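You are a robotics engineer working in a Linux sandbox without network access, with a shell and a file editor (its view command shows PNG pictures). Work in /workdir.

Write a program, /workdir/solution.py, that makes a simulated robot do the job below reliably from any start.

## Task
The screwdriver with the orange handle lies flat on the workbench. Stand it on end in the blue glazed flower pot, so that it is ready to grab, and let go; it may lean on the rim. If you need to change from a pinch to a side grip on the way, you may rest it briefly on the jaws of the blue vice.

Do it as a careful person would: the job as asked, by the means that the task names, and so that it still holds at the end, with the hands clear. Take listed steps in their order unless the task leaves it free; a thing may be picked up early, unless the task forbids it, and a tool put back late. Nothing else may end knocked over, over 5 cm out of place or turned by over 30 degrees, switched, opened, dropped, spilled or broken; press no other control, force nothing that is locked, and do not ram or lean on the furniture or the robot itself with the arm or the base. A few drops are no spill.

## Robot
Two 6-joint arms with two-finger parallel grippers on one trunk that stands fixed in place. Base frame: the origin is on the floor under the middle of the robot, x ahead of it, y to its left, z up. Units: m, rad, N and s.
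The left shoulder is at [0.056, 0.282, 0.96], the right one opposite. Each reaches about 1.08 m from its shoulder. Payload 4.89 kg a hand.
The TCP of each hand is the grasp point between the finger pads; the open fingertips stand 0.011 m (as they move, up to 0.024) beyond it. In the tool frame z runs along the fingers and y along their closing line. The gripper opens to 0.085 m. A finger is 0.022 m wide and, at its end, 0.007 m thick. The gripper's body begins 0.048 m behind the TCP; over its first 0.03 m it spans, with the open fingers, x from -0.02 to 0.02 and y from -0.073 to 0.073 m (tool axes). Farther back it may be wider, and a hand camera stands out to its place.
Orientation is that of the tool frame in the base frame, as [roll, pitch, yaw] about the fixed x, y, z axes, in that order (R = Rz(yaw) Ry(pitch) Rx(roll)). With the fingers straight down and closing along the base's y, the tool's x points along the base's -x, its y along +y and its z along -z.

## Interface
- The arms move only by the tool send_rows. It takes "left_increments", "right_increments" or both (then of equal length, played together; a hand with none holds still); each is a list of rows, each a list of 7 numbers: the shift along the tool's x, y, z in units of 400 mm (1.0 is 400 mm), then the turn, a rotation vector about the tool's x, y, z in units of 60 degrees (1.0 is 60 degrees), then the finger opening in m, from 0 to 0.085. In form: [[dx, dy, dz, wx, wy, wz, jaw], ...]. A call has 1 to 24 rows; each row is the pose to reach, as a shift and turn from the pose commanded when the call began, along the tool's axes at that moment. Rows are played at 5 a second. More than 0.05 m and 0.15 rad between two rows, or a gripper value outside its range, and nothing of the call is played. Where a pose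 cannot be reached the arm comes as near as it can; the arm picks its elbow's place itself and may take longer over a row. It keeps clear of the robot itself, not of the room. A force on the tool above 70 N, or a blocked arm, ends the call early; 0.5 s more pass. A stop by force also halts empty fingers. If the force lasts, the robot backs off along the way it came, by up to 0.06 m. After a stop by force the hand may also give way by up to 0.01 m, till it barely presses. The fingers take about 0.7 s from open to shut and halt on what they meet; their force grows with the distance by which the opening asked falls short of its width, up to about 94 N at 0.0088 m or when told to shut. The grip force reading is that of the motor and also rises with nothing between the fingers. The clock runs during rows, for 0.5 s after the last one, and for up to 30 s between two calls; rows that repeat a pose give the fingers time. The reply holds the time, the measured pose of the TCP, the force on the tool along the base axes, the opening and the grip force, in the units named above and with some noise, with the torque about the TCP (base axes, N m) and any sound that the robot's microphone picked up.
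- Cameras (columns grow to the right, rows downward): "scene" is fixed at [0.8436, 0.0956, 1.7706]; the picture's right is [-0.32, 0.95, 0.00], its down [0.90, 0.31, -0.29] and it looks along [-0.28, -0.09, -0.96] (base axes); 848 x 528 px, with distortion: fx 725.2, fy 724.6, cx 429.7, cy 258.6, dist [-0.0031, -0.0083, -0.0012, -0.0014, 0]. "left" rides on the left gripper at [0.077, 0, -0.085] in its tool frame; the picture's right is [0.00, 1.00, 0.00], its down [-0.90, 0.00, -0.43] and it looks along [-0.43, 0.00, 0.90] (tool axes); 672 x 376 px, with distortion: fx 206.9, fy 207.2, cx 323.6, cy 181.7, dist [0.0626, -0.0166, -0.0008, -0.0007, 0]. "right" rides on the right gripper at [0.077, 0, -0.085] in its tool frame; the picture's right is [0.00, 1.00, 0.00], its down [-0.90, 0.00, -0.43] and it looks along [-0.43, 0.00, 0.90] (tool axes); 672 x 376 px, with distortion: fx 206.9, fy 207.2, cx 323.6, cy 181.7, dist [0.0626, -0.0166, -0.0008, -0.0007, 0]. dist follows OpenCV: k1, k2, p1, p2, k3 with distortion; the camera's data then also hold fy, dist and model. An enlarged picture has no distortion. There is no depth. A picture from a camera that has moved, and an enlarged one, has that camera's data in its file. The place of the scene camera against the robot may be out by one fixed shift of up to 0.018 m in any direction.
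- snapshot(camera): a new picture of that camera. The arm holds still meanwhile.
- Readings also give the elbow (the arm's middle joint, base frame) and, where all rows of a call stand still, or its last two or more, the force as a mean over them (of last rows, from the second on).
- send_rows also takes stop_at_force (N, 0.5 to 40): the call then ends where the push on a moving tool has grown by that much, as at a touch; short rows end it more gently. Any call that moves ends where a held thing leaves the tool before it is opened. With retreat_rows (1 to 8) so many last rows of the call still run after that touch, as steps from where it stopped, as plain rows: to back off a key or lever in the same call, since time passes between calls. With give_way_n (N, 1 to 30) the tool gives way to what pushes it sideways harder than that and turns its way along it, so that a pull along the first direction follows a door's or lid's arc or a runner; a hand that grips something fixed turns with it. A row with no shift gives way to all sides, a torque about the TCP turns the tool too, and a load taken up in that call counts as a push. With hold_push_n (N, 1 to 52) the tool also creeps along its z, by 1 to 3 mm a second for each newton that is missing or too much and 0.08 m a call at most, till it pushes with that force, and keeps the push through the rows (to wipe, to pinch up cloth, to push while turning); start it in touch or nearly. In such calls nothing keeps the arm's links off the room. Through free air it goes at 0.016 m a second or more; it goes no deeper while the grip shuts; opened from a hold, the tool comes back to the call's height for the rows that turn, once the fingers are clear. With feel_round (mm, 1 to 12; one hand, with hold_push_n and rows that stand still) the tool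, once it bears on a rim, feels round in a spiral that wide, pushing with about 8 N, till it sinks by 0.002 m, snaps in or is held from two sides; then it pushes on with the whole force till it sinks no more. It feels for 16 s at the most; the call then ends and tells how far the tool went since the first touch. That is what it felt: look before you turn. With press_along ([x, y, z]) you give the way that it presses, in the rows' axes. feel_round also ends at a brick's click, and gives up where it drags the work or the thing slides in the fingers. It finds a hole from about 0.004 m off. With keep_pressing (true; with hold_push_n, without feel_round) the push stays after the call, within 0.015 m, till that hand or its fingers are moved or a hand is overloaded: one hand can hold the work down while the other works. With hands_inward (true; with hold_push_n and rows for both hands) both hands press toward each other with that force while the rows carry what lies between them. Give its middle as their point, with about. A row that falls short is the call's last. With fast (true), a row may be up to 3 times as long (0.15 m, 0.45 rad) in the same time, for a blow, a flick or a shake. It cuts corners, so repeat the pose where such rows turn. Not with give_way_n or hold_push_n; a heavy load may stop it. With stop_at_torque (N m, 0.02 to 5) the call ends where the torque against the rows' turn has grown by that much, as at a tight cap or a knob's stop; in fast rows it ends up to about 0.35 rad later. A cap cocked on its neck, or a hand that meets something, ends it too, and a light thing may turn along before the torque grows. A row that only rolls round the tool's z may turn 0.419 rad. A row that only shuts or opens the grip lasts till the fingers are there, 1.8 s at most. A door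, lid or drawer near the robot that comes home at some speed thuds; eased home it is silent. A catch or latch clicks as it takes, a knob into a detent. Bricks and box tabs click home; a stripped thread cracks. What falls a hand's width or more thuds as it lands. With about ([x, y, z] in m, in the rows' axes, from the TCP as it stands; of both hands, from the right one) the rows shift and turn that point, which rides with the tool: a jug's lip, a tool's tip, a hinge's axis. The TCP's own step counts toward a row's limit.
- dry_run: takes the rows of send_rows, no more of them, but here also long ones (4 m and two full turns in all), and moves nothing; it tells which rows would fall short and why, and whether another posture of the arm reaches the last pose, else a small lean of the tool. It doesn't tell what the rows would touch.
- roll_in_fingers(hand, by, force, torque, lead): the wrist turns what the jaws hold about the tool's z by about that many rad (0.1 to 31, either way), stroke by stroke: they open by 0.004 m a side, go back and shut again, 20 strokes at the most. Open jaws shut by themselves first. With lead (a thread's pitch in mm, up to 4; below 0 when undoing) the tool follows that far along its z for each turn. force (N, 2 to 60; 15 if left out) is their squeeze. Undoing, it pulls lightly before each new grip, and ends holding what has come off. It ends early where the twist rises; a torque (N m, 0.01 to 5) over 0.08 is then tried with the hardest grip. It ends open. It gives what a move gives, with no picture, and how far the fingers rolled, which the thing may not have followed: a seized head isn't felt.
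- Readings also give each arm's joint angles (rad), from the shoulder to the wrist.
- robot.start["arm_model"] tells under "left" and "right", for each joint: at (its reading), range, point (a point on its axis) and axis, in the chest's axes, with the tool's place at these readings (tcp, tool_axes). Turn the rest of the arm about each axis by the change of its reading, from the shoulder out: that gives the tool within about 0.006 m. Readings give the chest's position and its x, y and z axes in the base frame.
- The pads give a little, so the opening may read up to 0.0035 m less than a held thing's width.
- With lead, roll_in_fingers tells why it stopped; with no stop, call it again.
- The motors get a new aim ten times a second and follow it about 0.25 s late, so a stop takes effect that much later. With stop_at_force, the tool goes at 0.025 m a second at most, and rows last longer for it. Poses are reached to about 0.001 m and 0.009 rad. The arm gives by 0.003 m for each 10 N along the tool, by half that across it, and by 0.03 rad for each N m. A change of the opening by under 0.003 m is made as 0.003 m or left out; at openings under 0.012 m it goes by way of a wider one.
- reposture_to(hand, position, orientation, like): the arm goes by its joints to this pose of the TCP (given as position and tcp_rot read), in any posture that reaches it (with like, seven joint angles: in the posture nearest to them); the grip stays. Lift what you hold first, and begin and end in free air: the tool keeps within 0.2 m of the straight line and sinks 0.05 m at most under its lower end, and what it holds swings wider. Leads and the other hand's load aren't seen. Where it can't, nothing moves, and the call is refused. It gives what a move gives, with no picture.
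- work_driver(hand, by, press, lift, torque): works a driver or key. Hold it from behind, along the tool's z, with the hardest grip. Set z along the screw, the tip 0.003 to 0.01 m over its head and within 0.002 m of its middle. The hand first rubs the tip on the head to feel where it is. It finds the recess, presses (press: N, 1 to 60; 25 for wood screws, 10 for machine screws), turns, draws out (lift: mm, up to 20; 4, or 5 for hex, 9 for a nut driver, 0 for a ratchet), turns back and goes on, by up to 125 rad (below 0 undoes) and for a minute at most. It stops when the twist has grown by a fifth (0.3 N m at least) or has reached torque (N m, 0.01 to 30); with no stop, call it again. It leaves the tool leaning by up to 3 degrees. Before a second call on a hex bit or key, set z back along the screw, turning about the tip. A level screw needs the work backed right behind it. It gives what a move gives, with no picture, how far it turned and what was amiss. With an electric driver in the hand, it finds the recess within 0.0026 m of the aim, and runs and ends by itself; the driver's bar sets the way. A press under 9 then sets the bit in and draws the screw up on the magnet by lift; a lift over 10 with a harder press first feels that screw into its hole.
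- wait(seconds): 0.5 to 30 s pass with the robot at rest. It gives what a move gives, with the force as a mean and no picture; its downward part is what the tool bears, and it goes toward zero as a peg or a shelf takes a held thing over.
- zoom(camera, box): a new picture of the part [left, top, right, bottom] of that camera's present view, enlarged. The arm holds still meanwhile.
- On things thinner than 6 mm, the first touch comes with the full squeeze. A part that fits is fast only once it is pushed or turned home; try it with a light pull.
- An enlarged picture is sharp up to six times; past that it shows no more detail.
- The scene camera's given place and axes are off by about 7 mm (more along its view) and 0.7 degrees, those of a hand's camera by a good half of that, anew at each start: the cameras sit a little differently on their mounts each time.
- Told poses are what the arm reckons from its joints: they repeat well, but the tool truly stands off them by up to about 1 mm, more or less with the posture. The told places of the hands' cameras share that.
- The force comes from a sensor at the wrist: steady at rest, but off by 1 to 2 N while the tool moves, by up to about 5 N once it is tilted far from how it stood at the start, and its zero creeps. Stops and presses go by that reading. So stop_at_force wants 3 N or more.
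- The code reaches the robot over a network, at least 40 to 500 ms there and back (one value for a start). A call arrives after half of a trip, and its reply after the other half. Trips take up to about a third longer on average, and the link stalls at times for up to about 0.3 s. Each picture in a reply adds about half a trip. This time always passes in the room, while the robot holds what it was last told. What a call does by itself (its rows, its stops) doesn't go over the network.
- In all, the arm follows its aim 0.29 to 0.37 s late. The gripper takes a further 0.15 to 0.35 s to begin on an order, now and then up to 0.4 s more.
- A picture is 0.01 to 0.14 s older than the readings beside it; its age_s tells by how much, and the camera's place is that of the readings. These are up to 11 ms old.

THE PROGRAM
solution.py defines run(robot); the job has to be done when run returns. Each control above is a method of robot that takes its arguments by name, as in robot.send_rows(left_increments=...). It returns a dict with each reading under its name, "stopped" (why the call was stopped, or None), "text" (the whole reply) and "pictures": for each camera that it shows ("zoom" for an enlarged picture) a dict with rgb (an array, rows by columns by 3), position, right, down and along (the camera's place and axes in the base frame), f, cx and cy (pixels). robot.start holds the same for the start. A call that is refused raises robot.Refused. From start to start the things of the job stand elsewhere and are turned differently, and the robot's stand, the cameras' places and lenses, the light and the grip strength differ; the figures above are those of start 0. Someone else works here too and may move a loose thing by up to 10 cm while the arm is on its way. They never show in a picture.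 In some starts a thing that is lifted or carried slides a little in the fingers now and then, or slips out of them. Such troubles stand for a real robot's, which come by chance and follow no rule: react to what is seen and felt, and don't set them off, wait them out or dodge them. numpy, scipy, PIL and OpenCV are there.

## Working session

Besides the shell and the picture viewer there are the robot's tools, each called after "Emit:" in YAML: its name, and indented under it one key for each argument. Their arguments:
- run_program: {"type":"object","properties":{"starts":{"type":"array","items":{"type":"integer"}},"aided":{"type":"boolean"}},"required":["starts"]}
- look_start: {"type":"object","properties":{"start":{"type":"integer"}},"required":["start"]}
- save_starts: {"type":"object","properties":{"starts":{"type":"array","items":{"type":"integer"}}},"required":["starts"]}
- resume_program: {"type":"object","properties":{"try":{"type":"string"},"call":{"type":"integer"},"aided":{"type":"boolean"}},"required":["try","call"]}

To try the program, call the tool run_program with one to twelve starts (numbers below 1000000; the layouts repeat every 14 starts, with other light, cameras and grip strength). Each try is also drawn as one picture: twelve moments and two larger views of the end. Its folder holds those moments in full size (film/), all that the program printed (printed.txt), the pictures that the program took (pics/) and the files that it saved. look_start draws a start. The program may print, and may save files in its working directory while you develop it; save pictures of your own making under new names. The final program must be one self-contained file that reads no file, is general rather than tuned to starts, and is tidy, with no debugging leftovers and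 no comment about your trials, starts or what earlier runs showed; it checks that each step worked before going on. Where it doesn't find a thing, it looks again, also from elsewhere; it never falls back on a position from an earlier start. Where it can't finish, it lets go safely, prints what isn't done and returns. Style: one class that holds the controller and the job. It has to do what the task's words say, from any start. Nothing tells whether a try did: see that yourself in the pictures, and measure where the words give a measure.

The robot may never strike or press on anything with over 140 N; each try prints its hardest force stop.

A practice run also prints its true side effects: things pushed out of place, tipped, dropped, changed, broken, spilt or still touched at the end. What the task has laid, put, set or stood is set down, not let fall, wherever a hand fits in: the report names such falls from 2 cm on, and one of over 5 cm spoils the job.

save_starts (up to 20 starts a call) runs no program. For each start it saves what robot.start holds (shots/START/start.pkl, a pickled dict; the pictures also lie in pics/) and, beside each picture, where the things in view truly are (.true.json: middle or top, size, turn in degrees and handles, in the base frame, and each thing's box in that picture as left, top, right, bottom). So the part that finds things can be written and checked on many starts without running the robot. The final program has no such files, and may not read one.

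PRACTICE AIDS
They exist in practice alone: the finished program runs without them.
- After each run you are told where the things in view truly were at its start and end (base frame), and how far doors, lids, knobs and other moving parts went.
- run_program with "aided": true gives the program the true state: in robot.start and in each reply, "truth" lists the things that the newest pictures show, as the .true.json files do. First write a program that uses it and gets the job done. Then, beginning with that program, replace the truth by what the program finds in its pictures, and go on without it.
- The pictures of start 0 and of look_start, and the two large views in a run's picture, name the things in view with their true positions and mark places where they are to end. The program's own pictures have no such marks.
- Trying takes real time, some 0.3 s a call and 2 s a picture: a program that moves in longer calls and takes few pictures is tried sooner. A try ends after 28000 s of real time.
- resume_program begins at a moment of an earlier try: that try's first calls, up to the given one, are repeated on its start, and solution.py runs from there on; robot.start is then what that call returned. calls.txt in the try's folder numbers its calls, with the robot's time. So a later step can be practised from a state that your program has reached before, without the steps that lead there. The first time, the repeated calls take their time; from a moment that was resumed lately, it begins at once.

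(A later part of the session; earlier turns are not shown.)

```bash
cd /workdir && ls && cat mk.sh && wc -l src/*.py && cat runs/029_start80/printed.txt | head -50 && head -c 6000 runs/029_start80/log.txt
```

```text
__pycache__
dev
mk.sh
mont.py
my
pics
runs
shots
solution.py
src
src_bak1
src_bak2
src_bak3
src_bak4
start0
tools_show.py
#!/bin/bash
cd /workdir; cat src/*.py > solution.py; [ "$1" = dev ] && cat dev/wrap.py >> solution.py; python3 -m py_compile solution.py
  188 src/0_head.py
  121 src/1_arm.py
   85 src/2_motion.py
  309 src/3_vision.py
  137 src/4_plan.py
  287 src/5_job.py
 1127 total
Trying again: the screwdriver is no longer where it lay.
Trying again: the screwdriver is no longer where it lay.
Trying again: the screwdriver is no longer where it lay.
Trying again: the screwdriver is no longer where it lay.
Trying again: the screwdriver is no longer where it lay.
Trying again: the screwdriver is no longer where it lay.
Trying again: the screwdriver is no longer where it lay.
Trying again: the screwdriver is no longer where it lay.
Trying again: the screwdriver is no longer where it lay.
Trying again: the screwdriver is no longer where it lay.
Trying again: the screwdriver is no longer where it lay.
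Trying again: the screwdriver is no longer where it lay.
Not done: the screwdriver was not seen standing in the pot.
SURVEY
  #1 t2.1 l n7 [0.52, 0.4199, 1.2502] w0.0851 f0 F[1.5, -3.0, -0.6]  
  #2 t4.6 r n9 [0.5197, -0.42, 1.2501] w0.0851 f0 F[0.0, 1.5, -0.1]  
  #3 pic 0 scene
  #4 pic 1 left
  #5 pic 2 right
locate_pot err [ 0.7 -5.3  3.7 -1.3] shift [-9.1 -4.3 -0. ]
stands_in_pot (np.False_, '')
PICK_UP
find_lying_driver grip err [ 0.9 -3.8  6.4] tip err [ 0.7 -5.4  6.1] dL 1.8
plan_grip (11.08, 'left', 0.3, array([53.,  0.,  0.]), 0.012)
  #6 t12.0 l n21 [0.9396, -0.0459, 1.0374] w0.0663 f0 F[1.9, -2.1, 1.0]  
  #7 pic 3 left
find_lying_driver None
PRINT Trying again: the screwdriver is no longer where it lay.
GET_CLEAR
  #8 t14.6 l n7 [0.938, -0.0454, 1.1396] w0.0663 f0 F[1.7, -2.1, 1.9]  
SURVEY
  #9 t19.5 l n21 [0.5196, 0.4202, 1.2501] w0.0851 f0 F[1.8, -2.5, 0.2]  
  #10 pic 4 scene
  #11 pic 5 left
  #12 pic 6 right
locate_pot err [ 0.7 -5.5  3.9 -1.1] shift [-9.  -4.3 -0. ]
stands_in_pot (np.False_, '')
PICK_UP
find_lying_driver grip err [ 1.  -3.8  6.6] tip err [ 0.9 -5.2  6.3] dL 1.6
plan_grip (11.08, 'left', 0.3, array([53.,  0.,  0.]), 0.012)
  #13 t27.6 l n21 [0.94, -0.0443, 1.0378] w0.0663 f0 F[1.8, -1.8, 1.8]  
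  #14 pic 7 left
find_lying_driver None
PRINT Trying again: the screwdriver is no longer where it lay.
GET_CLEAR
  #15 t30.0 l n7 [0.9382, -0.0443, 1.1396] w0.0663 f0 F[1.5, -2.3, 1.5]  
SURVEY
  #16 t35.1 l n21 [0.5197, 0.4208, 1.2499] w0.0851 f0 F[0.7, -2.4, -0.6]  
  #17 pic 8 scene
  #18 pic 9 left
  #19 pic 10 right
locate_pot err [ 0.8 -5.6  3.8 -1.2] shift [-8.8 -4.4 -0. ]
stands_in_pot (np.False_, '')
PICK_UP
find_lying_driver grip err [ 2.1 -4.5  1.9] tip err [ 2.2 -6.6  1.6] dL 2.7
plan_grip (11.36, 'left', 0.3, array([53.,  0.,  0.]), 0.012)
  #20 t42.1 l n21 [0.9406, -0.0456, 1.0328] w0.0663 f0 F[1.5, -2.4, 1.8]  
  #21 pic 11 left
find_lying_driver None
PRINT Trying again: the screwdriver is no longer where it lay.
GET_CLEAR
  #22 t44.9 l n8 [0.9389, -0.0441, 1.1392] w0.0663 f0 F[1.7, -1.8, 1.1]  
SURVEY
  #23 t50.7 l n21 [0.5211, 0.4162, 1.252] w0.0851 f0 F[0.9, -3.2, -0.5]  
  #24 pic 12 scene
  #25 pic 13 left
  #26 pic 14 right
locate_pot err [ 0.7 -5.6  3.7 -1.1] shift [-9.  -4.4 -0. ]
stands_in_pot (np.False_, '')
PICK_UP
find_lying_driver grip err [ 2.  -4.4  1.9] tip err [ 1.9 -6.8  1.5] dL 2.8
plan_grip (11.36, 'left', 0.3, array([53.,  0.,  0.]), 0.012)
  #27 t57.7 l n21 [0.9414, -0.0448, 1.0328] w0.0663 f0 F[2.5, -2.0, 2.6]  
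  #28 pic 15 left
find_lying_driver grip err [156.5   3.3  -0.4] tip err [-23.8 232.7  -0.7] dL 2.0
  #29 pic 16 right
follow_pot err [ 0.7 -5.6  3.7 -1.1]
plan_grip (15.01, 'left', 0.15, array([ 43., 180., -12.]), 0.012)
  #30 t60.5 l n6 [0.9325, 0.1048, 1.0306] w0.0663 f0 F[1.5, -4.0, -0.7]  
  #31 pic 17 left
find_lying_driver None
PRINT Trying again: the screwdriver is no longer where it lay.
GET_CLEAR
  #32 t63.2 l n8 [0.921, 0.0872, 1.1376] w0.0663 f0 F[2.5, -3.5, -0.5]  
SURVEY
  #33 t68.1 l n21 [0.52, 0.4206, 1.2509] w0.0851 f0 F[1.6, -2.6, -0.3]  
  #34 pic 18 scene
  #35 pic 19 left
  #36 pic 20 right
locate_pot err [ 0.6 -5.8  4.1 -1.2] shift [-9.3 -5.  -0. ]
stands_in_pot (np.False_, '')
PICK_UP
find_lying_driver grip err [ 1.5 -5.   2.3] tip err [ 1.9 -7.   1.9] dL 2.6
plan_grip (11.3, 'left', 0.3, array([53.,  0.,  0.]), 0.012)
  #37 t75.1 l n21 [0.9411, -0.0455, 1.0324] w0.0663 f0 F[1.6, -2.1, 1.8]  
  #38 pic 21 left
find_lying_driver None
PRINT Trying again: the screwdriver is no longer where it lay.
GET_CLEAR
  #39 t77.9 l n8 [0.9388, -0.0447, 1.1392] w0.0663 f0 F[1.9, -1.8, 2.3]  
SURVEY
  #40 t82.8 l n21 [0.5233, 0.4202, 1.253] w0.0851 f0 F[1.5, -2.9, 0.7]  
  #41 pic 22 scene
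  #42 pic 23 left
  #43 pic 24 right
locate_pot err [ 0.8 -5.4  3.7 -1.1] shift [-8.9 -4.2 -0. ]
stands_in_pot (np.False_, '')
PICK_UP
find_lying_driver grip err [ 2.1 -4.2  1.8] tip err [ 2.2 -6.5  1.5] dL 2.8
plan_grip (11.37, 'left', 0.3, array([53.,  0.,  0.]), 0.012)
  #44 t90.0 l n21 [0.9417, -0.0464, 1.0329] w0.0663 f0 F[1.8, -2.3, 1.8]  
  #45 pic 25 left
find_lying_driver None
PRINT Trying again: the screwdriver is no longer where it lay.
GET_CLEAR
  #46 t92.6 l n8 [0.9405, -0.0458, 1.1335] w0.0663 f0 F[2.1, -2.5, 1.1]  {'left hand out of reach, approached as far as the arm can': 'row 8 (row 8: joint 3 at its end (1 is at the shoulder); short by 0.006 m and 0.0 rad)'}
SURVEY
  #47 t97.6 l n21 [0.5202, 0.4212, 1.2502] w0.0851 f0 F[1.5, -2.9, -1.0]  
  #48 pic 26 scene
  #49 pic 27 left
  #50 pic 28 right
locate_pot err [ 0.8 -5.7  3.7 -1. ] shift [-8.9 -4.4 -0. ]
stands_in_pot (np.False_, '')
PICK_UP
find_lying_driver grip err [ 2.1 -4.4  1.6] tip err [ 2.2 -6.6  1.3] dL 2.6
plan_grip (11.37, 'left', 0.3, array([53.,  0.,  0.]), 0.012)
  #51 t104.6 l n21 [0.9404, -0.0464, 1.0336] w0.0663 f0 F[2.4, -1.7, 1.8]  
  #52 pic 29 left
find_lying_driver None
PRINT Trying again: the screwdriver is no longer where it lay.
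GET_CLEAR
  #53 t107.2 l n8 [0.9399, -0.0455, 1.1345] w0.0663 f0 F[1.1, -1.7, 1.5]  {'left hand out of reach, approached as far as the arm can': 'row 8 (row 8: joint 3 at its end (1 is at the shoulder); short by 0.006 m and 0.0 rad)'}
SURVEY
  #54 t112.2 l n21 [0.5207, 0.4216, 1.2484] w0.0851 f0 F[0.8, -2.8, 0.4]  
  #55 pic 30 scene
  #56 pic 31 left
  #57 pic 32 right
locate_pot err [ 0.5 -5.6  3.8 -1.1] shift [-9.3 -4.7 -0. ]
stands_in_pot (np.False_, '')
PICK_UP
find_lying_driver grip err [ 1.6 -4.8  1.8] tip err [ 1.7 -6.9  1.5] dL 2.6
plan_grip (11.32, 'left', 0.3, array([53.,  0.,  0.]), 0.012)
  #58 t119.2 l n21 [0.941, -0.0466, 1.0334] w0.0663 f0 F[2.0, -1.5, 2.0]  
  #59 pic 33 left
find_lying_driver None
PRINT Trying again: the screwdriver is no longer where it lay.
GET_CLEAR
  #60 t122.0 l n8 [0.9386, -0.0451, 1.14] w0.0663 f0 F[2.1, -2.0, 1.8]  
SURVEY
  #61 t126.9 l n21 [0.5202, 0.4213, 1.2483] w0.0851 f0 F[1.0, -3.8, 0.5]  
  #62 pic 34 scene
  #63 pic 35 left
  #64 pic 36 right
locate_pot err [ 0.5 -5.4  3.8 -1.1] shift [-9.2 -4.4 -0. ]
stands_in_pot (np.False_, '')
PICK_UP
find_lying_driver grip err [ 1.7 -
```

```bash
cd /workdir && cat src/0_head.py src/5_job.py
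```

```text
"""Stand the orange-handled screwdriver in the blue flower pot, handle up.

The handle is taken with a slanted grip, so that one hand can turn the screwdriver
upright.  It is top-heavy, so it is set down close to the way it comes to rest: the tip
near the edge of the pot's floor and the handle by the opposite rim.  Where it lies too
awkwardly for that grip, it is first pinched, laid down in the open and taken again.

A screwdriver pose is [grip point (3), axis from tip to butt (3), length].
A pot pose is [middle of its foot (3), outer radius of its rim].
A tool pose is a pair (position, rotation matrix).
"""
from collections import namedtuple
from functools import partial
from types import SimpleNamespace

import cv2
import numpy as np
from scipy.ndimage import gaussian_filter1d, map_coordinates, maximum_filter1d
from scipy.spatial import cKDTree
from scipy.spatial.transform import Rotation, Slerp

UP = np.array([0.0, 0.0, 1.0])
HANDS = ("left", "right")
SIDE = {"left": -1.0, "right": 1.0}

# Rough sizes and the area searched.  They only seed the fits, which measure them.
BENCH_SEED, LENGTH_SEED, RADIUS_SEED = 0.88, 0.197, 0.056
SEARCH_X, SEARCH_Y = (0.58, 1.25), (-0.75, 0.75)

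# The orange ends of the handle in parts of the screwdriver's length, as (distance from
# the tip, radius).  Each begins at its seam with the dark grip.
NECK = ((0.602, 0.059), (0.561, 0.063), (0.537, 0.064), (0.513, 0.055), (0.508, 0.038))
BUTT = ((0.918, 0.079), (0.948, 0.08), (0.975, 0.074), (0.994, 0.05), (1.002, 0.019))
NECK_AT, GRIP_AT, BUTT_AT = 0.56, 0.78, 0.965
SHAFT_RADIUS, NECK_RADIUS, GRIP_RADIUS = 0.016, 0.063, 0.08
# Lying on its tapered handle, it has its tip this high and rises by this slope to the butt.
TIP_HEIGHT, SLOPE = 0.022, 0.059

# The pot in parts of its rim's radius: (height, radius).
POT_OUTLINE = ((-0.03, 0.65), (1.43, 0.96), (1.66, 0.965))
POT_HEIGHT, POT_MOUTH, POT_FLOOR = 1.64, 0.89, 0.09
POT_DRIFT = 0.13        # how far from its last place the pot is looked for
RING = 32               # points on each ring of an outline
HIDDEN_WORTH = 0.65     # what a spot of the handle counts for while the pot hides it

# The gripper, in the tool frame.  Balls (x, y, z, radius) cover the shut hand; FOLLOW tells
# how far each ball of a finger goes along when its pad moves out.
JAW_WIDE, JAW_CLEAR = 0.085, 0.066
PLAY, PAD_THICKNESS = 0.012, 0.007      # PLAY is the room at each side of a thing to grip
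PAD_CORNER = np.array([-0.011, 0.0, 0.023])
FINGER_BALLS = np.array([(0.0, side * y, z, r) for side in (-1, 1) for y, z, r in (
    (0.0, 0.01, 0.01), (0.006, -0.012, 0.012), (0.018, -0.031, 0.014), (0.034, -0.052, 0.015),
    (0.052, -0.072, 0.015))])
FOLLOW = np.outer((-1, 1), (1.0, 1.0, 1.0, 0.5, 0.0)).ravel()
HAND_BALLS = np.array(
    [*FINGER_BALLS, (0.079, 0.0, -0.097, 0.021)]
    + [(0.0, 0.0, z, 0.042) for z in (-0.115, -0.155, -0.195, -0.235, -0.27)]
    + [(x, side * 0.02, z, 0.022) for side in (-1, 1) for x, z in ((0.0, -0.06), (-0.036, -0.1))])
CAMERA_PLACE = np.array([0.077, 0.0, -0.085])
# Balls on the forearm and the two links of the wrist: where along each link, and their radius.
ARM_BALLS = ((np.linspace(0.3, 1, 6), 0.078), ((0.5, 1.0), 0.07), ((0.5,), 0.055))

# A grip: where it takes the screwdriver, in parts of its length from the tip; how far the
# fingers slant toward the tip; their turn about the upright; their lean to the side; and the
# room at each side of the screwdriver before they shut.
Grip = namedtuple("Grip", "part slant skew roll play")
GRIP_CHOICES = Grip(part=(0.15, 0.3, 0.42, 0.55, 0.7, GRIP_AT, 0.87, 0.94),
                    slant=np.radians(np.arange(3, 64, 10)),
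                    skew=np.radians([-12, -6, 0, 6, 12, 180]),
                    roll=np.radians([-30, -22, -12, 0, 12, 22, 30]),
                    play=(0.005, PLAY))

SEAT_BACK = 0.43        # how far beyond the pot's middle the tip is set, in rim radii
SEAT_GAP = 0.002        # room left between handle and rim when letting go
ENTRY_HEIGHT = 0.118    # height over the seat from which the screwdriver is lowered
HOVER_HEIGHT = 0.12     # height over a grip from which the screwdriver is looked at
REGRIP_COST = 6.0
MOST_STEPS, MOST_FAILURES = 40, 12      # steps in all; failed steps in a row


def unit(v):
    return v / np.maximum(np.linalg.norm(v, axis=-1, keepdims=True), 1e-9)


def dot(a, b):
    return np.sum(a * b, axis=-1)


def ramp(x, zero, one):
    """0 at `zero`, 1 at `one`, linear between them and level outside."""
    return np.clip((x - zero) / (one - zero), 0.0, 1.0)


def level(azimuth):
    """Horizontal unit vectors with these azimuths."""
    return np.stack([np.cos(azimuth), np.sin(azimuth), np.zeros_like(azimuth)], axis=-1)


def compass(count):
    """So many horizontal unit vectors, evenly spread."""
    return level(np.arange(count) * 2 * np.pi / count)


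def lying_axes(count, slope=SLOPE):
    """So many axes of a lying screwdriver, evenly spread."""
    return unit(compass(count) + slope * UP)


def lattice(*axes):
    """Every combination of the given values, one to a row."""
    return np.stack(np.meshgrid(*axes, indexing="ij"), axis=-1).reshape(-1, len(axes))


def turn(axis, angle):
    return Rotation.from_rotvec(np.asarray(axis) * np.asarray(angle)[..., None]).as_matrix()


def rings(origin, axis, size, profile, reference):
    """Points on a body of revolution; `reference` is any direction across its axis."""
    across = unit(np.cross(axis, reference))
    circle = compass(RING) @ np.array([across, np.cross(axis, across), axis])
    return np.concatenate([origin + size * (at * axis + r * circle) for at, r in profile])


def frame(first, second):
    """Axes as columns: x along `first`, z as near to `second` as it can be."""
    y = unit(np.cross(second, first))
    return np.stack(np.broadcast_arrays(first, y, np.cross(first, y)), axis=-1)


def drivers(grip, axis, length):
    """Screwdriver poses from grip points and axes."""
    grip, axis = np.broadcast_arrays(grip, axis)
    return np.concatenate([grip, axis, np.full(grip.shape[:-1] + (1,), length)], axis=-1)


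def along(driver, part):
    """The point of a screwdriver's axis that lies `part` of its length from the tip."""
    return driver[..., :3] + (part - GRIP_AT) * driver[..., 6:] * driver[..., 3:6]


def half_width(driver, grip):
    return driver[6] * np.interp(grip.part, (0.5, 0.51, GRIP_AT),
                                 (SHAFT_RADIUS, NECK_RADIUS, GRIP_RADIUS))


def awkwardness(grip):
    """The cost of departing from a roomy, square grip on the thick of the handle."""
    return (np.interp(np.abs(grip.part - GRIP_AT), (0.0, 0.17, 0.7), (0.0, 2.6, 3.3))
            + 12 * np.abs(np.sin(grip.skew)) + 7 * np.abs(grip.roll) + 400 * (PLAY - grip.play))


def bite(driver, grip):
    """How far the pads can reach past the screwdriver's axis without scraping the bench."""
    lower_finger = (half_width(driver, grip) + PAD_THICKNESS) * np.abs(np.sin(grip.roll))
    return ((TIP_HEIGHT + SLOPE * grip.part) * driver[6] - lower_finger - 0.002) / np.cos(grip.roll)


def grip_pose(driver, grip, height=0.0):
    """The tool pose of a grip, or the one `height` back on the way down to it."""
    square = frame(-driver[3:6], -UP) @ turn([1, 0, 0], grip.roll) @ turn(UP, grip.skew)
    rotation = square @ turn([0, 1, 0], grip.slant)
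    back, down = PAD_CORNER[0] * ramp(grip.slant, 0.75, 0.0), bite(driver, grip) - height
    corner = (along(driver, np.expand_dims(grip.part, -1))
              + back[..., None] * square[..., 0] + down[..., None] * square[..., 2])
    return corner - rotation @ PAD_CORNER, rotation


def hold_of(driver, grip):
    """The screwdriver in the tool frame, once the fingers of this grip have squared it."""
    return to_tool(grip_pose(driver, grip._replace(skew=np.pi * round(grip.skew / np.pi))), driver)


def to_base(tool, driver):
    """A screwdriver pose in the tool frame, given in the base frame."""
    position, rotation = tool
    return drivers(position + rotation @ driver[:3], rotation @ driver[3:6], driver[6])


def to_tool(tool, driver):
    position, rotation = tool
    return drivers((driver[:3] - position) @ rotation, driver[3:6] @ rotation, driver[6])


def shifted(tool, shift):
    return tool[0] + shift, tool[1]


    # ------------------------------------------------------------------ keeping track

    def stand_back(self):
        for hand in sorted(HANDS, key=lambda h: h != self.hand):
            self.jaw[hand] = JAW_WIDE
            self.travel(hand, self.lookout(hand))

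    def search(self, name, find):
        """The pose that find(views) gives once a hand has come closer to the bench."""
        for inward in (0.25, 0.0):
            for hand in HANDS:
                self.hand, (position, rotation) = hand, self.lookout(hand)
                self.travel(hand, (position + [0.18, inward * SIDE[hand], -0.06],
                                   rotation @ turn([0, 1, 0], 0.4)))
                pose = find([self.look(hand)])
                self.stand_back()
                if pose is not None:
                    return pose
        raise RuntimeError(f"the {name} was not found")

    def locate_pot(self, scene, hand_views):
        """Find the pot, and by it correct the scene camera's place against the hands'."""
        rough = self.find_pot([scene], self.pot, POT_DRIFT)
        pot = self.find_pot(hand_views, rough, 0.06)
        if pot is None or rough is None:
            return rough if pot is None else pot
        seen = self.fit(self.pot_parts, "blue", [scene], np.r_[rough[:2], pot[2:]],
                        (0.02, 0.02, 1e-5, 0.002))
        self.scene_shift += pot[:3] - seen[:3]
        scene.position += pot[:3] - seen[:3]
        return pot

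    def survey(self):
        """Stand back and find the pot; gives the views of all cameras."""
        self.stand_back()
        views = [self.look(camera) for camera in ("scene", *HANDS)]
        pot = self.locate_pot(views[0], views[1:])
        self.pot = self.search("pot", self.find_pot) if pot is None else pot
        self.bench = self.pot[2]
        return views

    def follow_pot(self, view):
        """Find the pot again around its last place: in this view, or else in another camera's."""
        for camera in (self.hand, HANDS[self.hand == "left"], "scene"):
            view = view if camera == self.hand else self.look(camera)
            pot = self.find_pot([view], self.pot, POT_DRIFT)
            if pot is not None:
                if camera == self.hand or np.linalg.norm(pot[:2] - self.pot[:2]) > 0.02:
                    self.pot = pot
                return
        raise RuntimeError("the pot was lost from view")

    def follow_held(self, view):
        """Measure how the screwdriver sits between the fingers, if it is new there or has slid.

        The camera sees its swing only faintly, so that is taken against the first look.
        """
        _, rotation = tool = self.tool(self.hand)
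        slide, sink, swing, skew = lattice(
            np.arange(-8, 9) * 0.005, np.arange(-3, 4) * 0.007, np.arange(-7, 8) * 0.12,
            [-0.1, 0.0, 0.1]).T[..., None]
        last = to_base(tool, self.held)
        axis, across = last[3:6], np.cross(last[3:6], rotation[:, 1])
        axes = unit(np.cos(swing) * axis + np.sin(swing) * across + skew * rotation[:, 1])
        poses = drivers(last[:3] + slide * axis + sink * across, axes, self.length)
        change = np.abs(slide) + 3 * np.abs(sink) + 0.15 * (np.abs(swing) + np.abs(skew))
        pose = poses[np.argmax(self.driver_scores(view, poses) - change[:, 0])]
        for _ in range(3):
            pose = self.fit_driver([view], pose, (0.008, 0.008, 0.008, 0.15, 0.15, 0.15, 1e-5))
        if self.driver_scores(view, pose[None])[0] < 0.3:
            return
        rows = self.project(view, np.vstack(self.driver_parts(pose, rotation[:, 1])))[:, 1]
        looks, ends = pose[3:6] @ rotation, np.array([rows.min(), rows.max()])
        lay, looked, last_ends = self.gripped or (self.held[3:6], looks, np.inf)
        if np.abs(ends - last_ends).max() < 2.5:
            return
        self.gripped = lay, looked, ends
        axis = lay + (looks - looked) * ramp(abs(np.cross(looks, looked)[1]), 0.03, 0.15)
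        pose[3:6] = rotation @ unit(np.array([axis[0], looks[1], axis[2]]))
        self.held = to_tool(tool, self.fit_driver([view], pose, 3 * (0.005,) + 4 * (1e-5,)))

    def stands_in_pot(self, views):
        """Whether two views agree that the handle stands out over the pot's rim."""
        azimuth, back, gap, aside = lattice(
            np.radians(np.arange(0, 360, 3)), np.arange(0.3, 1.0, 0.15),
            np.arange(-0.012, 0.009, 0.004), np.arange(-0.012, 0.013, 0.006)).T
        poses = self.leaning_poses(azimuth, back[:, None], gap[:, None])
        poses[:, :3] += aside[:, None] * level(azimuth + np.pi / 2)
        scores = [self.driver_scores(view, poses).reshape(120, -1).max(1) for view in views]
        return (maximum_filter1d(scores, 11, mode="wrap") > 0.4).sum(0).max() >= 2

    # ------------------------------------------------------------------ the job

    def approach(self):
        """Bring a hand over the screwdriver; gives the grip and the view from there."""
        for attempt in range(4):
            _, hand, grip = self.plan_grip(self.driver)
            if hand is None:
                raise RuntimeError("no hand can get at the screwdriver")
            if hand != self.hand:
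                self.stand_back()
                self.hand = hand
            self.jaw[hand], expected = JAW_CLEAR, self.grip_cost(hand, self.driver, grip)
            self.travel(hand, grip_pose(self.driver, grip, HOVER_HEIGHT))
            view = self.look(hand)
            height = min(along(self.driver, part)[2] for part in (GRIP_AT, BUTT_AT))
            seen = self.find_lying_driver([view], height, self.driver[3:6])
            if seen is None:
                raise RuntimeError("the screwdriver is no longer where it lay")
            self.follow_pot(view)
            change, self.driver = seen - self.driver, seen
            if np.linalg.norm(change[:2]) < 0.025 and np.linalg.norm(change[3:6]) < 0.14:
                self.clutter = cKDTree(self.clutter.data + change[:3])
                if self.grip_cost(hand, seen, grip) < expected + 2 * 3 ** attempt:
                    return grip, view
        raise RuntimeError("the screwdriver did not stay in one place")

    def reach_down(self, grip, view, dip):
        """Lower the open fingers around the screwdriver, measuring it on the way.

        The lower finger hangs `dip` deeper now than when shut.  Gives the height reached.
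        """
        hand, views, on_handle = self.hand, [view], grip.part > 0.5
        self.set_jaw(hand, 2 * (half_width(self.driver, grip) + grip.play))
        for height in (0.045, 0.01 + dip):
            if self.feel_to(hand, grip_pose(self.driver, grip, height), step=0.005, force=5):
                raise RuntimeError("the hand met something over the screwdriver")
            views.append(self.look(hand))
            seen = self.fit_driver(views, self.driver, (0.01, 0.01, 0.015, 0.1, 0.1, 1e-4, 0.01))
            score = self.driver_scores(views[-1], seen[None], HIDDEN_WORTH)[0]
            if score > (0.3 if on_handle else 0.6):
                self.driver = seen
            elif on_handle:
                raise RuntimeError("the screwdriver is no longer under the hand")
        depth = 0.016 if on_handle else 0.03
        short_of, level_with, beyond = (grip_pose(self.driver, grip, height)
                                        for height in (dip + 0.008, 0.0, dip - depth))
        height = dip - depth / 3
        if self.feel_to(hand, short_of, beyond, step=0.002, force=4):
            height = (self.tool(hand)[0] - level_with[0]) @ unit(level_with[0] - beyond[0])
            height += 0.0015 + 0.004 * on_handle * np.cos(grip.slant)   # shutting, the pads advance
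        self.move(hand, grip_pose(self.driver, grip, height))
        return height

    def pick_up(self, views):
        find = partial(self.find_lying_driver, height=self.lying_height())
        seen = find(views)
        self.driver = self.search("screwdriver", find) if seen is None else seen
        self.home = self.driver[:3] if self.home is None else self.home
        self.map_clutter(views)
        grip, view = self.approach()
        self.tried.append(grip_pose(self.driver, grip))
        hand, dip = self.hand, grip.play * abs(np.tan(grip.roll))
        height = self.reach_down(grip, view, dip)
        width, shut = 2 * half_width(self.driver, grip), np.linspace(0, 1, 7)[1:]
        self.play(hand, [grip_pose(self.driver, grip, height - dip * part) for part in shut],
                  width + 2 * grip.play * (1 - shut))
        self.set_jaw(hand, 0.0, rows=2)
        if not max(width - 0.008, 0.001) < self.reading[f"{hand}_grip_width"] < width + 0.008:
            raise RuntimeError("the fingers did not shut on the screwdriver")
        self.length, self.held, self.gripped = self.driver[6], hold_of(self.driver, grip), None
        self.taken_at, self.tried = self.aim[hand], []
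        self.follow_held(self.look(hand))
        self.lift_off()
        self.follow_held(self.look(hand))

    def lift_off(self):
        """Raise the screwdriver a little, away from its neighbours and from the bench's edge."""
        hand, tool = self.hand, self.aim[self.hand]
        shifts = np.vstack([reach * compass(12) for reach in (0.0, 0.02, 0.04)]) + 0.025 * UP
        tools = tool[0] + shifts, np.tile(tool[1], (len(shifts), 1, 1))
        room = self.room_around(to_base(tools, self.held), lying=True)
        cost = (self.strain(hand, tools, opening=self.reading[f"{hand}_grip_width"])
                + 10 * ramp(room, 0.03, -0.03) - 10 * shifts[:, 0])
        away = shifted(tool, shifts[np.argmin(cost)])
        self.move(hand, shifted(tool, 0.008 * UP), away, step=0.015)

    def over_pot(self, azimuth, spin, height):
        """The tool pose with the screwdriver this high over its seat."""
        return shifted(self.tool_for(self.leaning_poses(azimuth), self.held, spin), height * UP)

    def tipped_to_pot(self, tool):
        """A tool pose tipped so that the camera has the pot in view, as far as the arm allows."""
        x, _, z = (self.pot[:3] + self.pot[3] * UP - tool[0]) @ tool[1] - CAMERA_PLACE
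        tilts = np.linspace(0.0, max(np.arctan2(x, z) + 0.12, 0.0), 8)
        tools = np.tile(tool[0], (8, 1)), tool[1] @ turn([0, 1, 0], tilts)
        return tool[0], tools[1][np.argmin(self.strain(self.hand, tools) - 10 * tilts)]

    def line_up(self):
        """Carry the screwdriver over the pot; gives the azimuth, the spin and the view."""
        for attempt in range(4):
            cost, azimuth, spin = self.plan_placing(self.hand, self.held)
            if not np.isfinite(cost):
                raise RuntimeError("the pot can't be reached with this grip")
            entry = self.over_pot(azimuth, spin, ENTRY_HEIGHT)
            self.travel(self.hand, self.tipped_to_pot(entry))
            view = self.look(self.hand)
            self.follow_held(view)
            self.follow_pot(view)
            seat, above = (self.over_pot(azimuth, spin, height) for height in (0.0, ENTRY_HEIGHT))
            if (np.linalg.norm(above[0] - entry[0]) < 0.03
                    and self.strain(self.hand, seat, above) < cost + 2 * 3 ** attempt):
                return azimuth, spin, view
        raise RuntimeError("screwdriver and pot could not be lined up")

    def set_in_pot(self):
        """Lower the screwdriver into its seat and let go; gives a close view of the result."""
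        azimuth, spin, view = self.line_up()
        hand, views = self.hand, [view]
        for height in (ENTRY_HEIGHT, 0.06, 0.022):
            if height == ENTRY_HEIGHT:
                self.move(hand, self.over_pot(azimuth, spin, height))
            elif self.feel_to(hand, self.over_pot(azimuth, spin, height), step=0.005, force=4):
                raise RuntimeError("the screwdriver met something on its way into the pot")
            views.append(self.look(hand))
            self.follow_held(views[-1])
            self.pot = self.fit(self.pot_parts, "blue", views, self.pot, (0.01, 0.01, 0.005, 0.002))
            if self.pot_scores(views[-1], self.pot[None], unseen=0.6)[0] < 0.42:
                raise RuntimeError("the pot is no longer under the screwdriver")
        short_of, beyond = (self.over_pot(azimuth, spin, height) for height in (0.012, -0.02))
        if not self.feel_to(hand, short_of, beyond, step=0.0015, force=3):
            raise RuntimeError("the screwdriver found no seat in the pot")
        self.let_go()
        return self.look(hand)

    def let_go(self):
        """Open the fingers slowly and draw them off the handle."""
        hand, self.held = self.hand, None
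        self.set_jaw(hand, JAW_CLEAR, rows=10)
        back = shifted(self.aim[hand], -0.06 * self.aim[hand][1][:, 2])
        self.move(hand, back, shifted(back, 0.05 * UP), step=0.02)

    def lay_down(self):
        """Put the screwdriver on the bench to take it anew, or else back where it was taken."""
        place = self.plan_laying() or self.taken_at
        self.travel(self.hand, shifted(place, 0.03 * UP))
        self.feel_to(self.hand, shifted(place, -0.02 * UP), step=0.0025, force=4)
        self.let_go()

    def get_clear(self):
        """After a step has failed: open an empty hand, and lift it off the work."""
        hand = self.hand
        if hand is None:
            return
        if self.held is None and self.jaw[hand] == 0:
            self.set_jaw(hand, self.reading[f"{hand}_grip_width"] + 2 * PLAY)
        position, rotation = tool = self.aim[hand]
        way = UP if self.held is not None else unit(UP - 0.9 * rotation[2, 1] * rotation[:, 1])
        rise = min(self.bench + 0.25 - position[2], ENTRY_HEIGHT)
        if rise > 0:
            self.play(hand, self.spaced(hand, [shifted(tool, rise * way)], 0.015))

    def run(self):
        close_views, failures = [], 0
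        for _ in range(MOST_STEPS):
            try:
                if failures:
                    self.get_clear()
                if self.held is None:
                    views = self.survey()
                    if self.stands_in_pot(views + close_views):
                        print("The screwdriver stands in the pot.")
                        return
                    close_views = []
                    self.pick_up(views)
                elif failures < 3 and np.isfinite(self.plan_placing(self.hand, self.held)[0]):
                    close_views = [self.set_in_pot()]
                else:
                    self.lay_down()
                failures = 0
            except (RuntimeError, self.robot.Refused) as failure:
                print(f"Trying again: {failure}.")
                failures += 1
                if failures == MOST_FAILURES:
                    break
        print("Not done: the screwdriver was not seen standing in the pot.")
        try:
            self.get_clear()
            if self.held is not None:
                self.lay_down()
            self.stand_back()
        except (RuntimeError, self.robot.Refused) as failure:
            print(f"The hands may not be clear: {failure}.")


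def run(robot):
    ScrewdriverJob(robot).run()
```

```bash
cd /workdir && cat src/3_vision.py
```

```text
    # ------------------------------------------------------------------ pictures

    def make_view(self, camera, picture):
        """A white-balanced picture with its camera's data and its colour maps."""
        rgb = cv2.GaussianBlur(picture["rgb"].astype(np.float32), (0, 0), 0.8) + 1.0
        if camera not in self.cast:
            pixels = rgb[::4, ::4].reshape(-1, 3)
            pixels = pixels[pixels.mean(1) > 0.7 * pixels.mean()]
            tints = pixels / pixels.mean(1, keepdims=True)
            grey = np.median(tints, 0)
            for share in (70, 50):
                off = np.abs(tints - grey).max(1)
                grey = np.median(tints[off <= np.percentile(off, share)], 0)
            self.cast[camera] = grey
        rgb /= self.cast[camera]
        hue, sat, value = cv2.split(cv2.cvtColor(rgb, cv2.COLOR_RGB2HSV))
        lit = ramp(sat * value, 5, 11)
        return SimpleNamespace(
            camera=camera, rgb=rgb, hue=hue, sat=sat, value=value,
            orange=lit * ramp(sat, 0.18, 0.32) * ramp(np.abs(hue - 19), 19, 13),
            blue=lit * ramp(sat, 0.08, 0.24) * ramp(np.abs(hue - 224), 36, 24),
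            position=np.array(picture["position"]) + (camera == "scene") * self.scene_shift
            + self.side_shift.get(camera, 0.0) * np.array(picture["right"]),
            axes=np.array([picture["right"], picture["down"], picture["along"]]),
            focal=np.array([picture["f"], picture.get("fy", picture["f"])]),
            centre=np.array([picture["cx"], picture["cy"]]),
            dist=picture.get("dist", np.zeros(5)))

    def look(self, camera):
        view = self.make_view(camera, self.robot.snapshot(camera=camera)["pictures"][camera])
        if camera in HANDS and camera not in self.side_shift:
            self.centre_camera(view)
        return view

    def centre_camera(self, view):
        """Correct a hand camera's place sideways, so that the fingers mirror each other."""
        position, rotation = self.tool(view.camera)
        aside = np.linspace(-0.1, 0.1, 401)
        points = position + lattice([0.01], aside, np.arange(-0.04, 0.01, 0.001)) @ rotation.T
        light = np.log(self.sample(view, "value", self.project(view, points)) + 5)
        edges = gaussian_filter1d(light.reshape(len(aside), -1), 2, 0, order=1).clip(-0.08, 0.08)
        mirrored = -sum(np.convolve(line, line) for line in edges.T)
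        middles = np.linspace(-0.1, 0.1, len(mirrored))
        self.side_shift[view.camera] = -middles[np.argmax(mirrored * (np.abs(middles) < 0.016))]
        view.position += self.side_shift[view.camera] * view.axes[0]

    @staticmethod
    def project(view, points):
        """Pixels of points; those behind or far beside the camera land off the picture."""
        local = (points - view.position) @ view.axes.T
        depth = np.maximum(local[..., 2], 1e-3)
        x, y = local[..., 0] / depth, local[..., 1] / depth
        k1, k2, p1, p2 = view.dist[:4]
        r2 = np.minimum(x * x + y * y, 4.0)
        near = r2 < 4.0
        gain = 1 + k1 * r2 + k2 * r2 * r2
        bent = np.stack([x * gain + near * (2 * p1 * x * y + p2 * (r2 + 2 * x * x)),
                         y * gain + near * (2 * p2 * x * y + p1 * (r2 + 2 * y * y))], axis=-1)
        return view.centre + view.focal * bent

    @staticmethod
    def in_picture(view, pixels, border=0.0):
        size = np.array(view.value.shape[::-1]) - 1
        return np.all((pixels >= border) & (pixels <= size - border), axis=-1)

    def sample(self, view, name, pixels):
        """One of the view's maps at these pixels; 0 off the picture."""
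        seen = self.in_picture(view, pixels)
        index = np.rint(pixels * seen[..., None]).astype(int)
        return getattr(view, name)[index[..., 1], index[..., 0]] * seen

    def outline(self, view, part, joined):
        """Index pairs of the points between which a convex part's outline runs.

        With `joined`, the part goes on beyond its first ring, which is then no outline.
        """
        pixels = np.clip(self.project(view, part), -3000, 3000).astype(np.float32)
        hull = cv2.convexHull(pixels, returnPoints=False).ravel()
        pairs = np.stack([hull, np.roll(hull, -1)], axis=1)
        free = pairs.max(1) >= RING
        return pairs[free] if joined and free.any() else pairs

    def find_edges(self, view, colour, part, reach):
        """Look across a part's outline for where its colour ends.

        Gives the weights that blend the part's points into points of the outline, the
        outline's normals there and the edges found along these normals.
        """
        pixels = self.project(view, part)
        first, second = self.outline(view, part, joined=colour == "orange").T
        sides = pixels[second] - pixels[first]
        ends = np.concatenate([[0.0], np.cumsum(np.linalg.norm(sides, axis=1) + 1e-9)])
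        count = int(np.clip(ends[-1] / 3, 16, 120))
        place = np.interp((np.arange(count) + 0.5) * ends[-1] / count, ends, np.arange(len(ends)))
        side = place.astype(int)
        blend = np.zeros((count, len(pixels)))
        blend[np.arange(count), first[side]] = 1 - place % 1
        blend[np.arange(count), second[side]] += place % 1
        points = blend @ pixels
        normals = unit(sides[side] @ np.array([[0.0, -1.0], [1.0, 0.0]]))
        normals *= np.sign(dot(normals, points - points.mean(0)))[:, None]

        size = min(ends[-1] / (2 * np.pi), 120.0)
        span = max(2.5, reach * size)
        lag = int(2 * np.clip(0.08 * size, 2, 6))
        steps = 0.5 * np.arange(-int(2 * span) - lag, int(2 * span) + lag + 1)
        lines = points[:, None] + steps[:, None] * normals[:, None]
        where = [lines[..., 1], lines[..., 0]]
        match = map_coordinates(getattr(view, colour), where, order=1)
        rgb = np.stack([map_coordinates(view.rgb[..., c], where, order=1) for c in range(3)])
        slope = gaussian_filter1d(rgb, 1.0, axis=2, order=1)
        slope = np.linalg.norm(slope - 0.6 * slope.mean(0), axis=0)[:, lag:-lag]
        drop = np.clip(match[:, :-2 * lag] - match[:, 2 * lag:], 0, 0.6)
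        steps = steps[lag:-lag]
        best = np.argmax(slope * drop * np.exp(-0.5 * (steps / span) ** 2), axis=1)
        peak = slope ** 4 * (np.abs(steps - steps[best, None]) <= 1.5) + 1e-12
        found = points + normals * (peak @ steps / peak.sum(1))[:, None]
        seen = self.in_picture(view, points, 2) & self.in_picture(view, found, lag / 2 + 2)
        good = seen & (drop[np.arange(count), best] > 0.3)
        return blend[good], normals[good], found[good]

    def fit(self, parts, colour, views, pose, spread):
        """Move a pose until the outlines of parts(pose) lie on the edges in the views.

        `spread` tells how far each of its numbers may be off.
        """
        spread = np.array(spread)
        change = np.zeros(len(pose))
        nudges = np.vstack([np.zeros(len(pose)), 1e-3 * np.eye(len(pose))])
        for reach in (0.5, 0.35, 0.25, 0.15, 0.1, 0.1):
            shapes = [parts(pose + (change + nudge) * spread) for nudge in nudges]
            misses = []
            for view in views:
                for part in zip(*shapes):
                    blend, normals, found = self.find_edges(view, colour, part[0], reach)
                    misses.append(dot(blend @ self.project(view, np.array(part)) - found, normals))
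            misses = np.hstack(misses)
            if misses.shape[1] < 10:
                break
            miss, slopes = misses[0], (misses[1:] - misses[0]).T / 1e-3
            step = np.zeros(len(pose))
            for _ in range(8):
                left = miss + slopes @ step
                weight = 0.25 / (max(0.7, 1.5 * np.median(np.abs(left))) ** 2 + left ** 2)
                step = -np.linalg.solve(slopes.T * weight @ slopes + np.eye(len(pose)),
                                        slopes.T * weight @ miss + change)
            change += step
        return pose + change * spread

    # ------------------------------------------------------------------ finding things

    def behind_pot(self, view, points):
        """Whether the pot hides these points from a camera."""
        hidden = np.zeros(points.shape[:-1], bool)
        rays = view.position - points
        for height in (0.5, 1.0, POT_HEIGHT):
            share = (self.pot[2] + height * self.pot[3] - points[..., 2]) / rays[..., 2]
            crossing = points + share[..., None] * rays
            out = np.linalg.norm(crossing[..., :2] - self.pot[:2], axis=-1)
            radius = self.pot[3] * np.interp(height, *np.transpose(POT_OUTLINE))
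            hidden |= (share > 0) & (out < radius + 0.003)
        return hidden

    def driver_scores(self, view, poses, hidden_worth=0.0):
        """How well each pose matches orange neck, dark grip and orange butt: up to 1."""
        on = [(at, r * np.cos(a), r * np.sin(a))
              for at, r in ((0.535, 0.06), (0.58, 0.058), (0.94, 0.078), (0.975, 0.07),
                            (0.67, 0.066), (0.76, 0.078), (0.85, 0.078))
              for a in (-0.7, 0.0, 0.7)]
        beside = [(at, 0.0, s * r) for s in (-1, 1) for at, r in
                  ((0.46, 0.04), (0.54, 0.088), (0.6, 0.088), (0.945, 0.108), (1.037, 0.04))]
        at, front, aside = np.array(on + beside).T[:, :, None]
        axis = poses[:, None, 3:6]
        across = unit(np.cross(axis, view.position - poses[:, None, :3]))
        points = along(poses[:, None], at) + poses[:, None, 6:] * (
            front * np.cross(across, axis) + aside * across)
        pixels = self.project(view, points)
        orange = self.sample(view, "orange", pixels)
        value = self.sample(view, "value", pixels[:, :21])
        ends = dot(value[:, :12], orange[:, :12]) / (orange[:, :12].sum(1) + 0.1)
        grip = (ramp(value[:, 12:] / (ends[:, None] + 1), 0.75, 0.5)
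                * ramp(self.sample(view, "sat", pixels[:, 12:21]), 0.4, 0.25))
        match = np.hstack([orange[:, :12], grip])
        if hidden_worth:
            match[self.behind_pot(view, points[:, :21])] = hidden_worth
        return (match[:, :6].mean(1) * match[:, 6:12].mean(1) * match[:, 12:].mean(1)
                * (1 - 0.8 * orange[:, 21:].mean(1)))

    def shaft_scores(self, view, poses):
        """How much of a thin line shows where each pose has its shaft: up to 1."""
        at = np.linspace(0.03, 0.45, 15)[:, None, None]
        aside = np.arange(-8, 9)[:, None] * 0.0015
        across = unit(np.cross(poses[:, 3:6], view.position - poses[:, :3]))
        points = along(poses[:, None, None], at) + aside * across[:, None, None]
        value = self.sample(view, "value", self.project(view, points))
        light = np.log(value + 5)
        rise = light[..., 2:] - light[..., :-2]
        ridge = np.sqrt(np.maximum(-rise[..., 2:] * rise[..., :-2], 0)).max(-1)
        shown = ~self.behind_pot(view, points).any(-1) & (value.max(-1) > np.median(view.value) / 2)
        return ((dot(shown, ramp(ridge, 0.02, 0.07)) + 1.2) / (shown.sum(1) + 2)) ** 2

    @staticmethod
    def driver_parts(pose, reference):
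        axis = unit(pose[3:6])
        tip = pose[:3] - GRIP_AT * pose[6] * axis
        return [rings(tip, axis, pose[6], profile, reference) for profile in (NECK, BUTT)]

    def fit_driver(self, views, pose, spread):
        reference = np.eye(3)[np.argmin(np.abs(pose[3:6]))]
        pose = self.fit(lambda p: self.driver_parts(p, reference), "orange", views, pose, spread)
        pose[3:6] = unit(pose[3:6])
        return pose

    def orange_at(self, view, points):
        return self.sample(view, "orange", self.project(view, points))

    def flat_poses(self, view, height):
        """Poses flat on the bench that have orange at the handle's ends and none between."""
        spots = lattice(np.arange(*SEARCH_X, 0.004), np.arange(*SEARCH_Y, 0.004), [height])
        spots, axes = spots[self.orange_at(view, spots) > 0.5], lying_axes(90)
        poses = np.vstack([drivers(spots[:, None] + (GRIP_AT - end) * self.length * axes, axes,
                                   self.length).reshape(-1, 7) for end in (NECK_AT, BUTT_AT)])
        poses = poses[self.orange_at(view, poses[:, :3]) < 0.4]
        for end in (NECK_AT, BUTT_AT):
            points = along(poses, end)
            poses = poses[(self.orange_at(view, points) > 0.4) | self.behind_pot(view, points)]
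        return poses

    def propped_poses(self, view, height):
        """Poses with the butt on the bench, the shaft on the pot's rim and orange at the neck."""
        azimuth, veer, run = lattice(np.radians(np.arange(0, 360, 4)), np.arange(-8, 9) * 0.09,
                                     np.arange(0.04, 0.13, 0.005)).T
        rim = self.pot[:3] + (self.pot[3] + 0.002) * (level(azimuth) + POT_HEIGHT * UP)
        butts = rim * [1, 1, 0] + run[:, None] * level(azimuth + veer) + height * UP
        axes = unit(butts - rim)
        poses = drivers(butts + (GRIP_AT - BUTT_AT) * self.length * axes, axes, self.length)
        return poses[self.orange_at(view, along(poses, NECK_AT)) > 0.4]

    def best_lying_pose(self, view, height, expected):
        """The score and the pose of what in this view looks most like the lying screwdriver."""
        poses = np.vstack([self.flat_poses(view, height), self.propped_poses(view, height)])
        if not len(poses):
            return 0.0, None
        scores = self.driver_scores(view, poses, HIDDEN_WORTH)
        best = np.argsort(-scores)[:200]
        poses = poses[best]
        scores = (scores[best] * (0.4 + 0.6 * self.shaft_scores(view, poses))
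                  * np.where(poses[:, 3:6] @ expected < 0, 0.8, 1.0)
                  * np.where(poses[:, 5] * expected[2] < 0, 0.85, 1.0))
        return scores.max(), poses[np.argmax(scores)]

    def find_lying_driver(self, views, height, expected=UP):
        """The lying screwdriver, with the foot of its handle at about this height, or None.

        Where poses are hard to tell apart, the `expected` axis decides.
        """
        score, pose, view = max(((*self.best_lying_pose(view, height, expected), view)
                                 for view in views), key=lambda option: option[0])
        if score < 0.25:
            return None
        pose = self.fit_driver([view], pose, (0.01, 0.01, 0.004, 0.1, 0.1, 1e-4, 0.008))
        return pose if self.driver_scores(view, pose[None], HIDDEN_WORTH)[0] > 0.3 else None

    @staticmethod
    def pot_parts(pose):
        return [rings(pose[:3], UP, pose[3], POT_OUTLINE, np.array([1.0, 0.0, 0.0]))]

    def pot_scores(self, view, poses, unseen=0.0):
        """How well each pose has blue just inside its outline and none outside: up to 1.

        Where over a quarter of the outline is off the picture, the excess counts as `unseen`.
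        """
        shape = self.pot_parts(np.array([0.0, 0.0, 0.0, 1.0]))[0][::2]
        pixels = self.project(view, poses[:, None, :3] + poses[:, None, 3:] * shape)
        farthest = np.argmax(pixels @ compass(20)[:, :2].T, axis=1)
        outline = np.take_along_axis(pixels, farthest[..., None], axis=1)
        middle = outline.mean(1, keepdims=True)
        inner, edge, outer = (middle + k * (outline - middle) for k in (0.76, 0.9, 1.14))
        seen = self.in_picture(view, inner) & self.in_picture(view, outer)
        inside = (self.sample(view, "blue", inner) + self.sample(view, "blue", edge)) / 2
        contrast = (inside - self.sample(view, "blue", outer)) * seen
        lacking = np.maximum(15 - seen.sum(1), 0)
        return (contrast.sum(1) + unseen * lacking) / (seen.sum(1) + lacking)

    def find_pot(self, views, near=None, within=0.0):
        """The upright pot, within some distance of a pose or else anywhere; or None."""
        if near is None:
            poses = lattice(np.arange(*SEARCH_X, 0.008), np.arange(*SEARCH_Y, 0.008),
                            [self.bench], [RADIUS_SEED])
        else:
            offsets = np.arange(-within, within + 1e-6, 0.005)
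            rises = (-0.01, 0.0, 0.01) if len(views) > 1 else (0.0,)
            poses = near + lattice(offsets, offsets, rises, [0.0])
        mouth = 0.8 * compass(6) + POT_HEIGHT * UP
        mouths = poses[:, None, :3] + poses[:, None, 3:] * mouth
        poses = poses[np.max([self.sample(view, "blue", self.project(view, mouths)).mean(1)
                              for view in views], axis=0) > 0.4]
        if not len(poses):
            return None
        scores = np.array([self.pot_scores(view, poses) for view in views])
        best = np.argmax(scores.sum(0))
        views = [view for view, score in zip(views, scores[:, best]) if score > 0.4]
        pose = self.fit(self.pot_parts, "blue", views, poses[best],
                        (0.02, 0.02, 0.006, 0.002)) if views else poses[best]
        surprise = 1.0 if near is None else ramp(np.linalg.norm(pose - near), 0.02, 0.08)
        needed = 0.55 + 0.21 * surprise
        shown = any(self.pot_scores(view, pose[None])[0] > needed for view in views)
        return pose if shown else None
```

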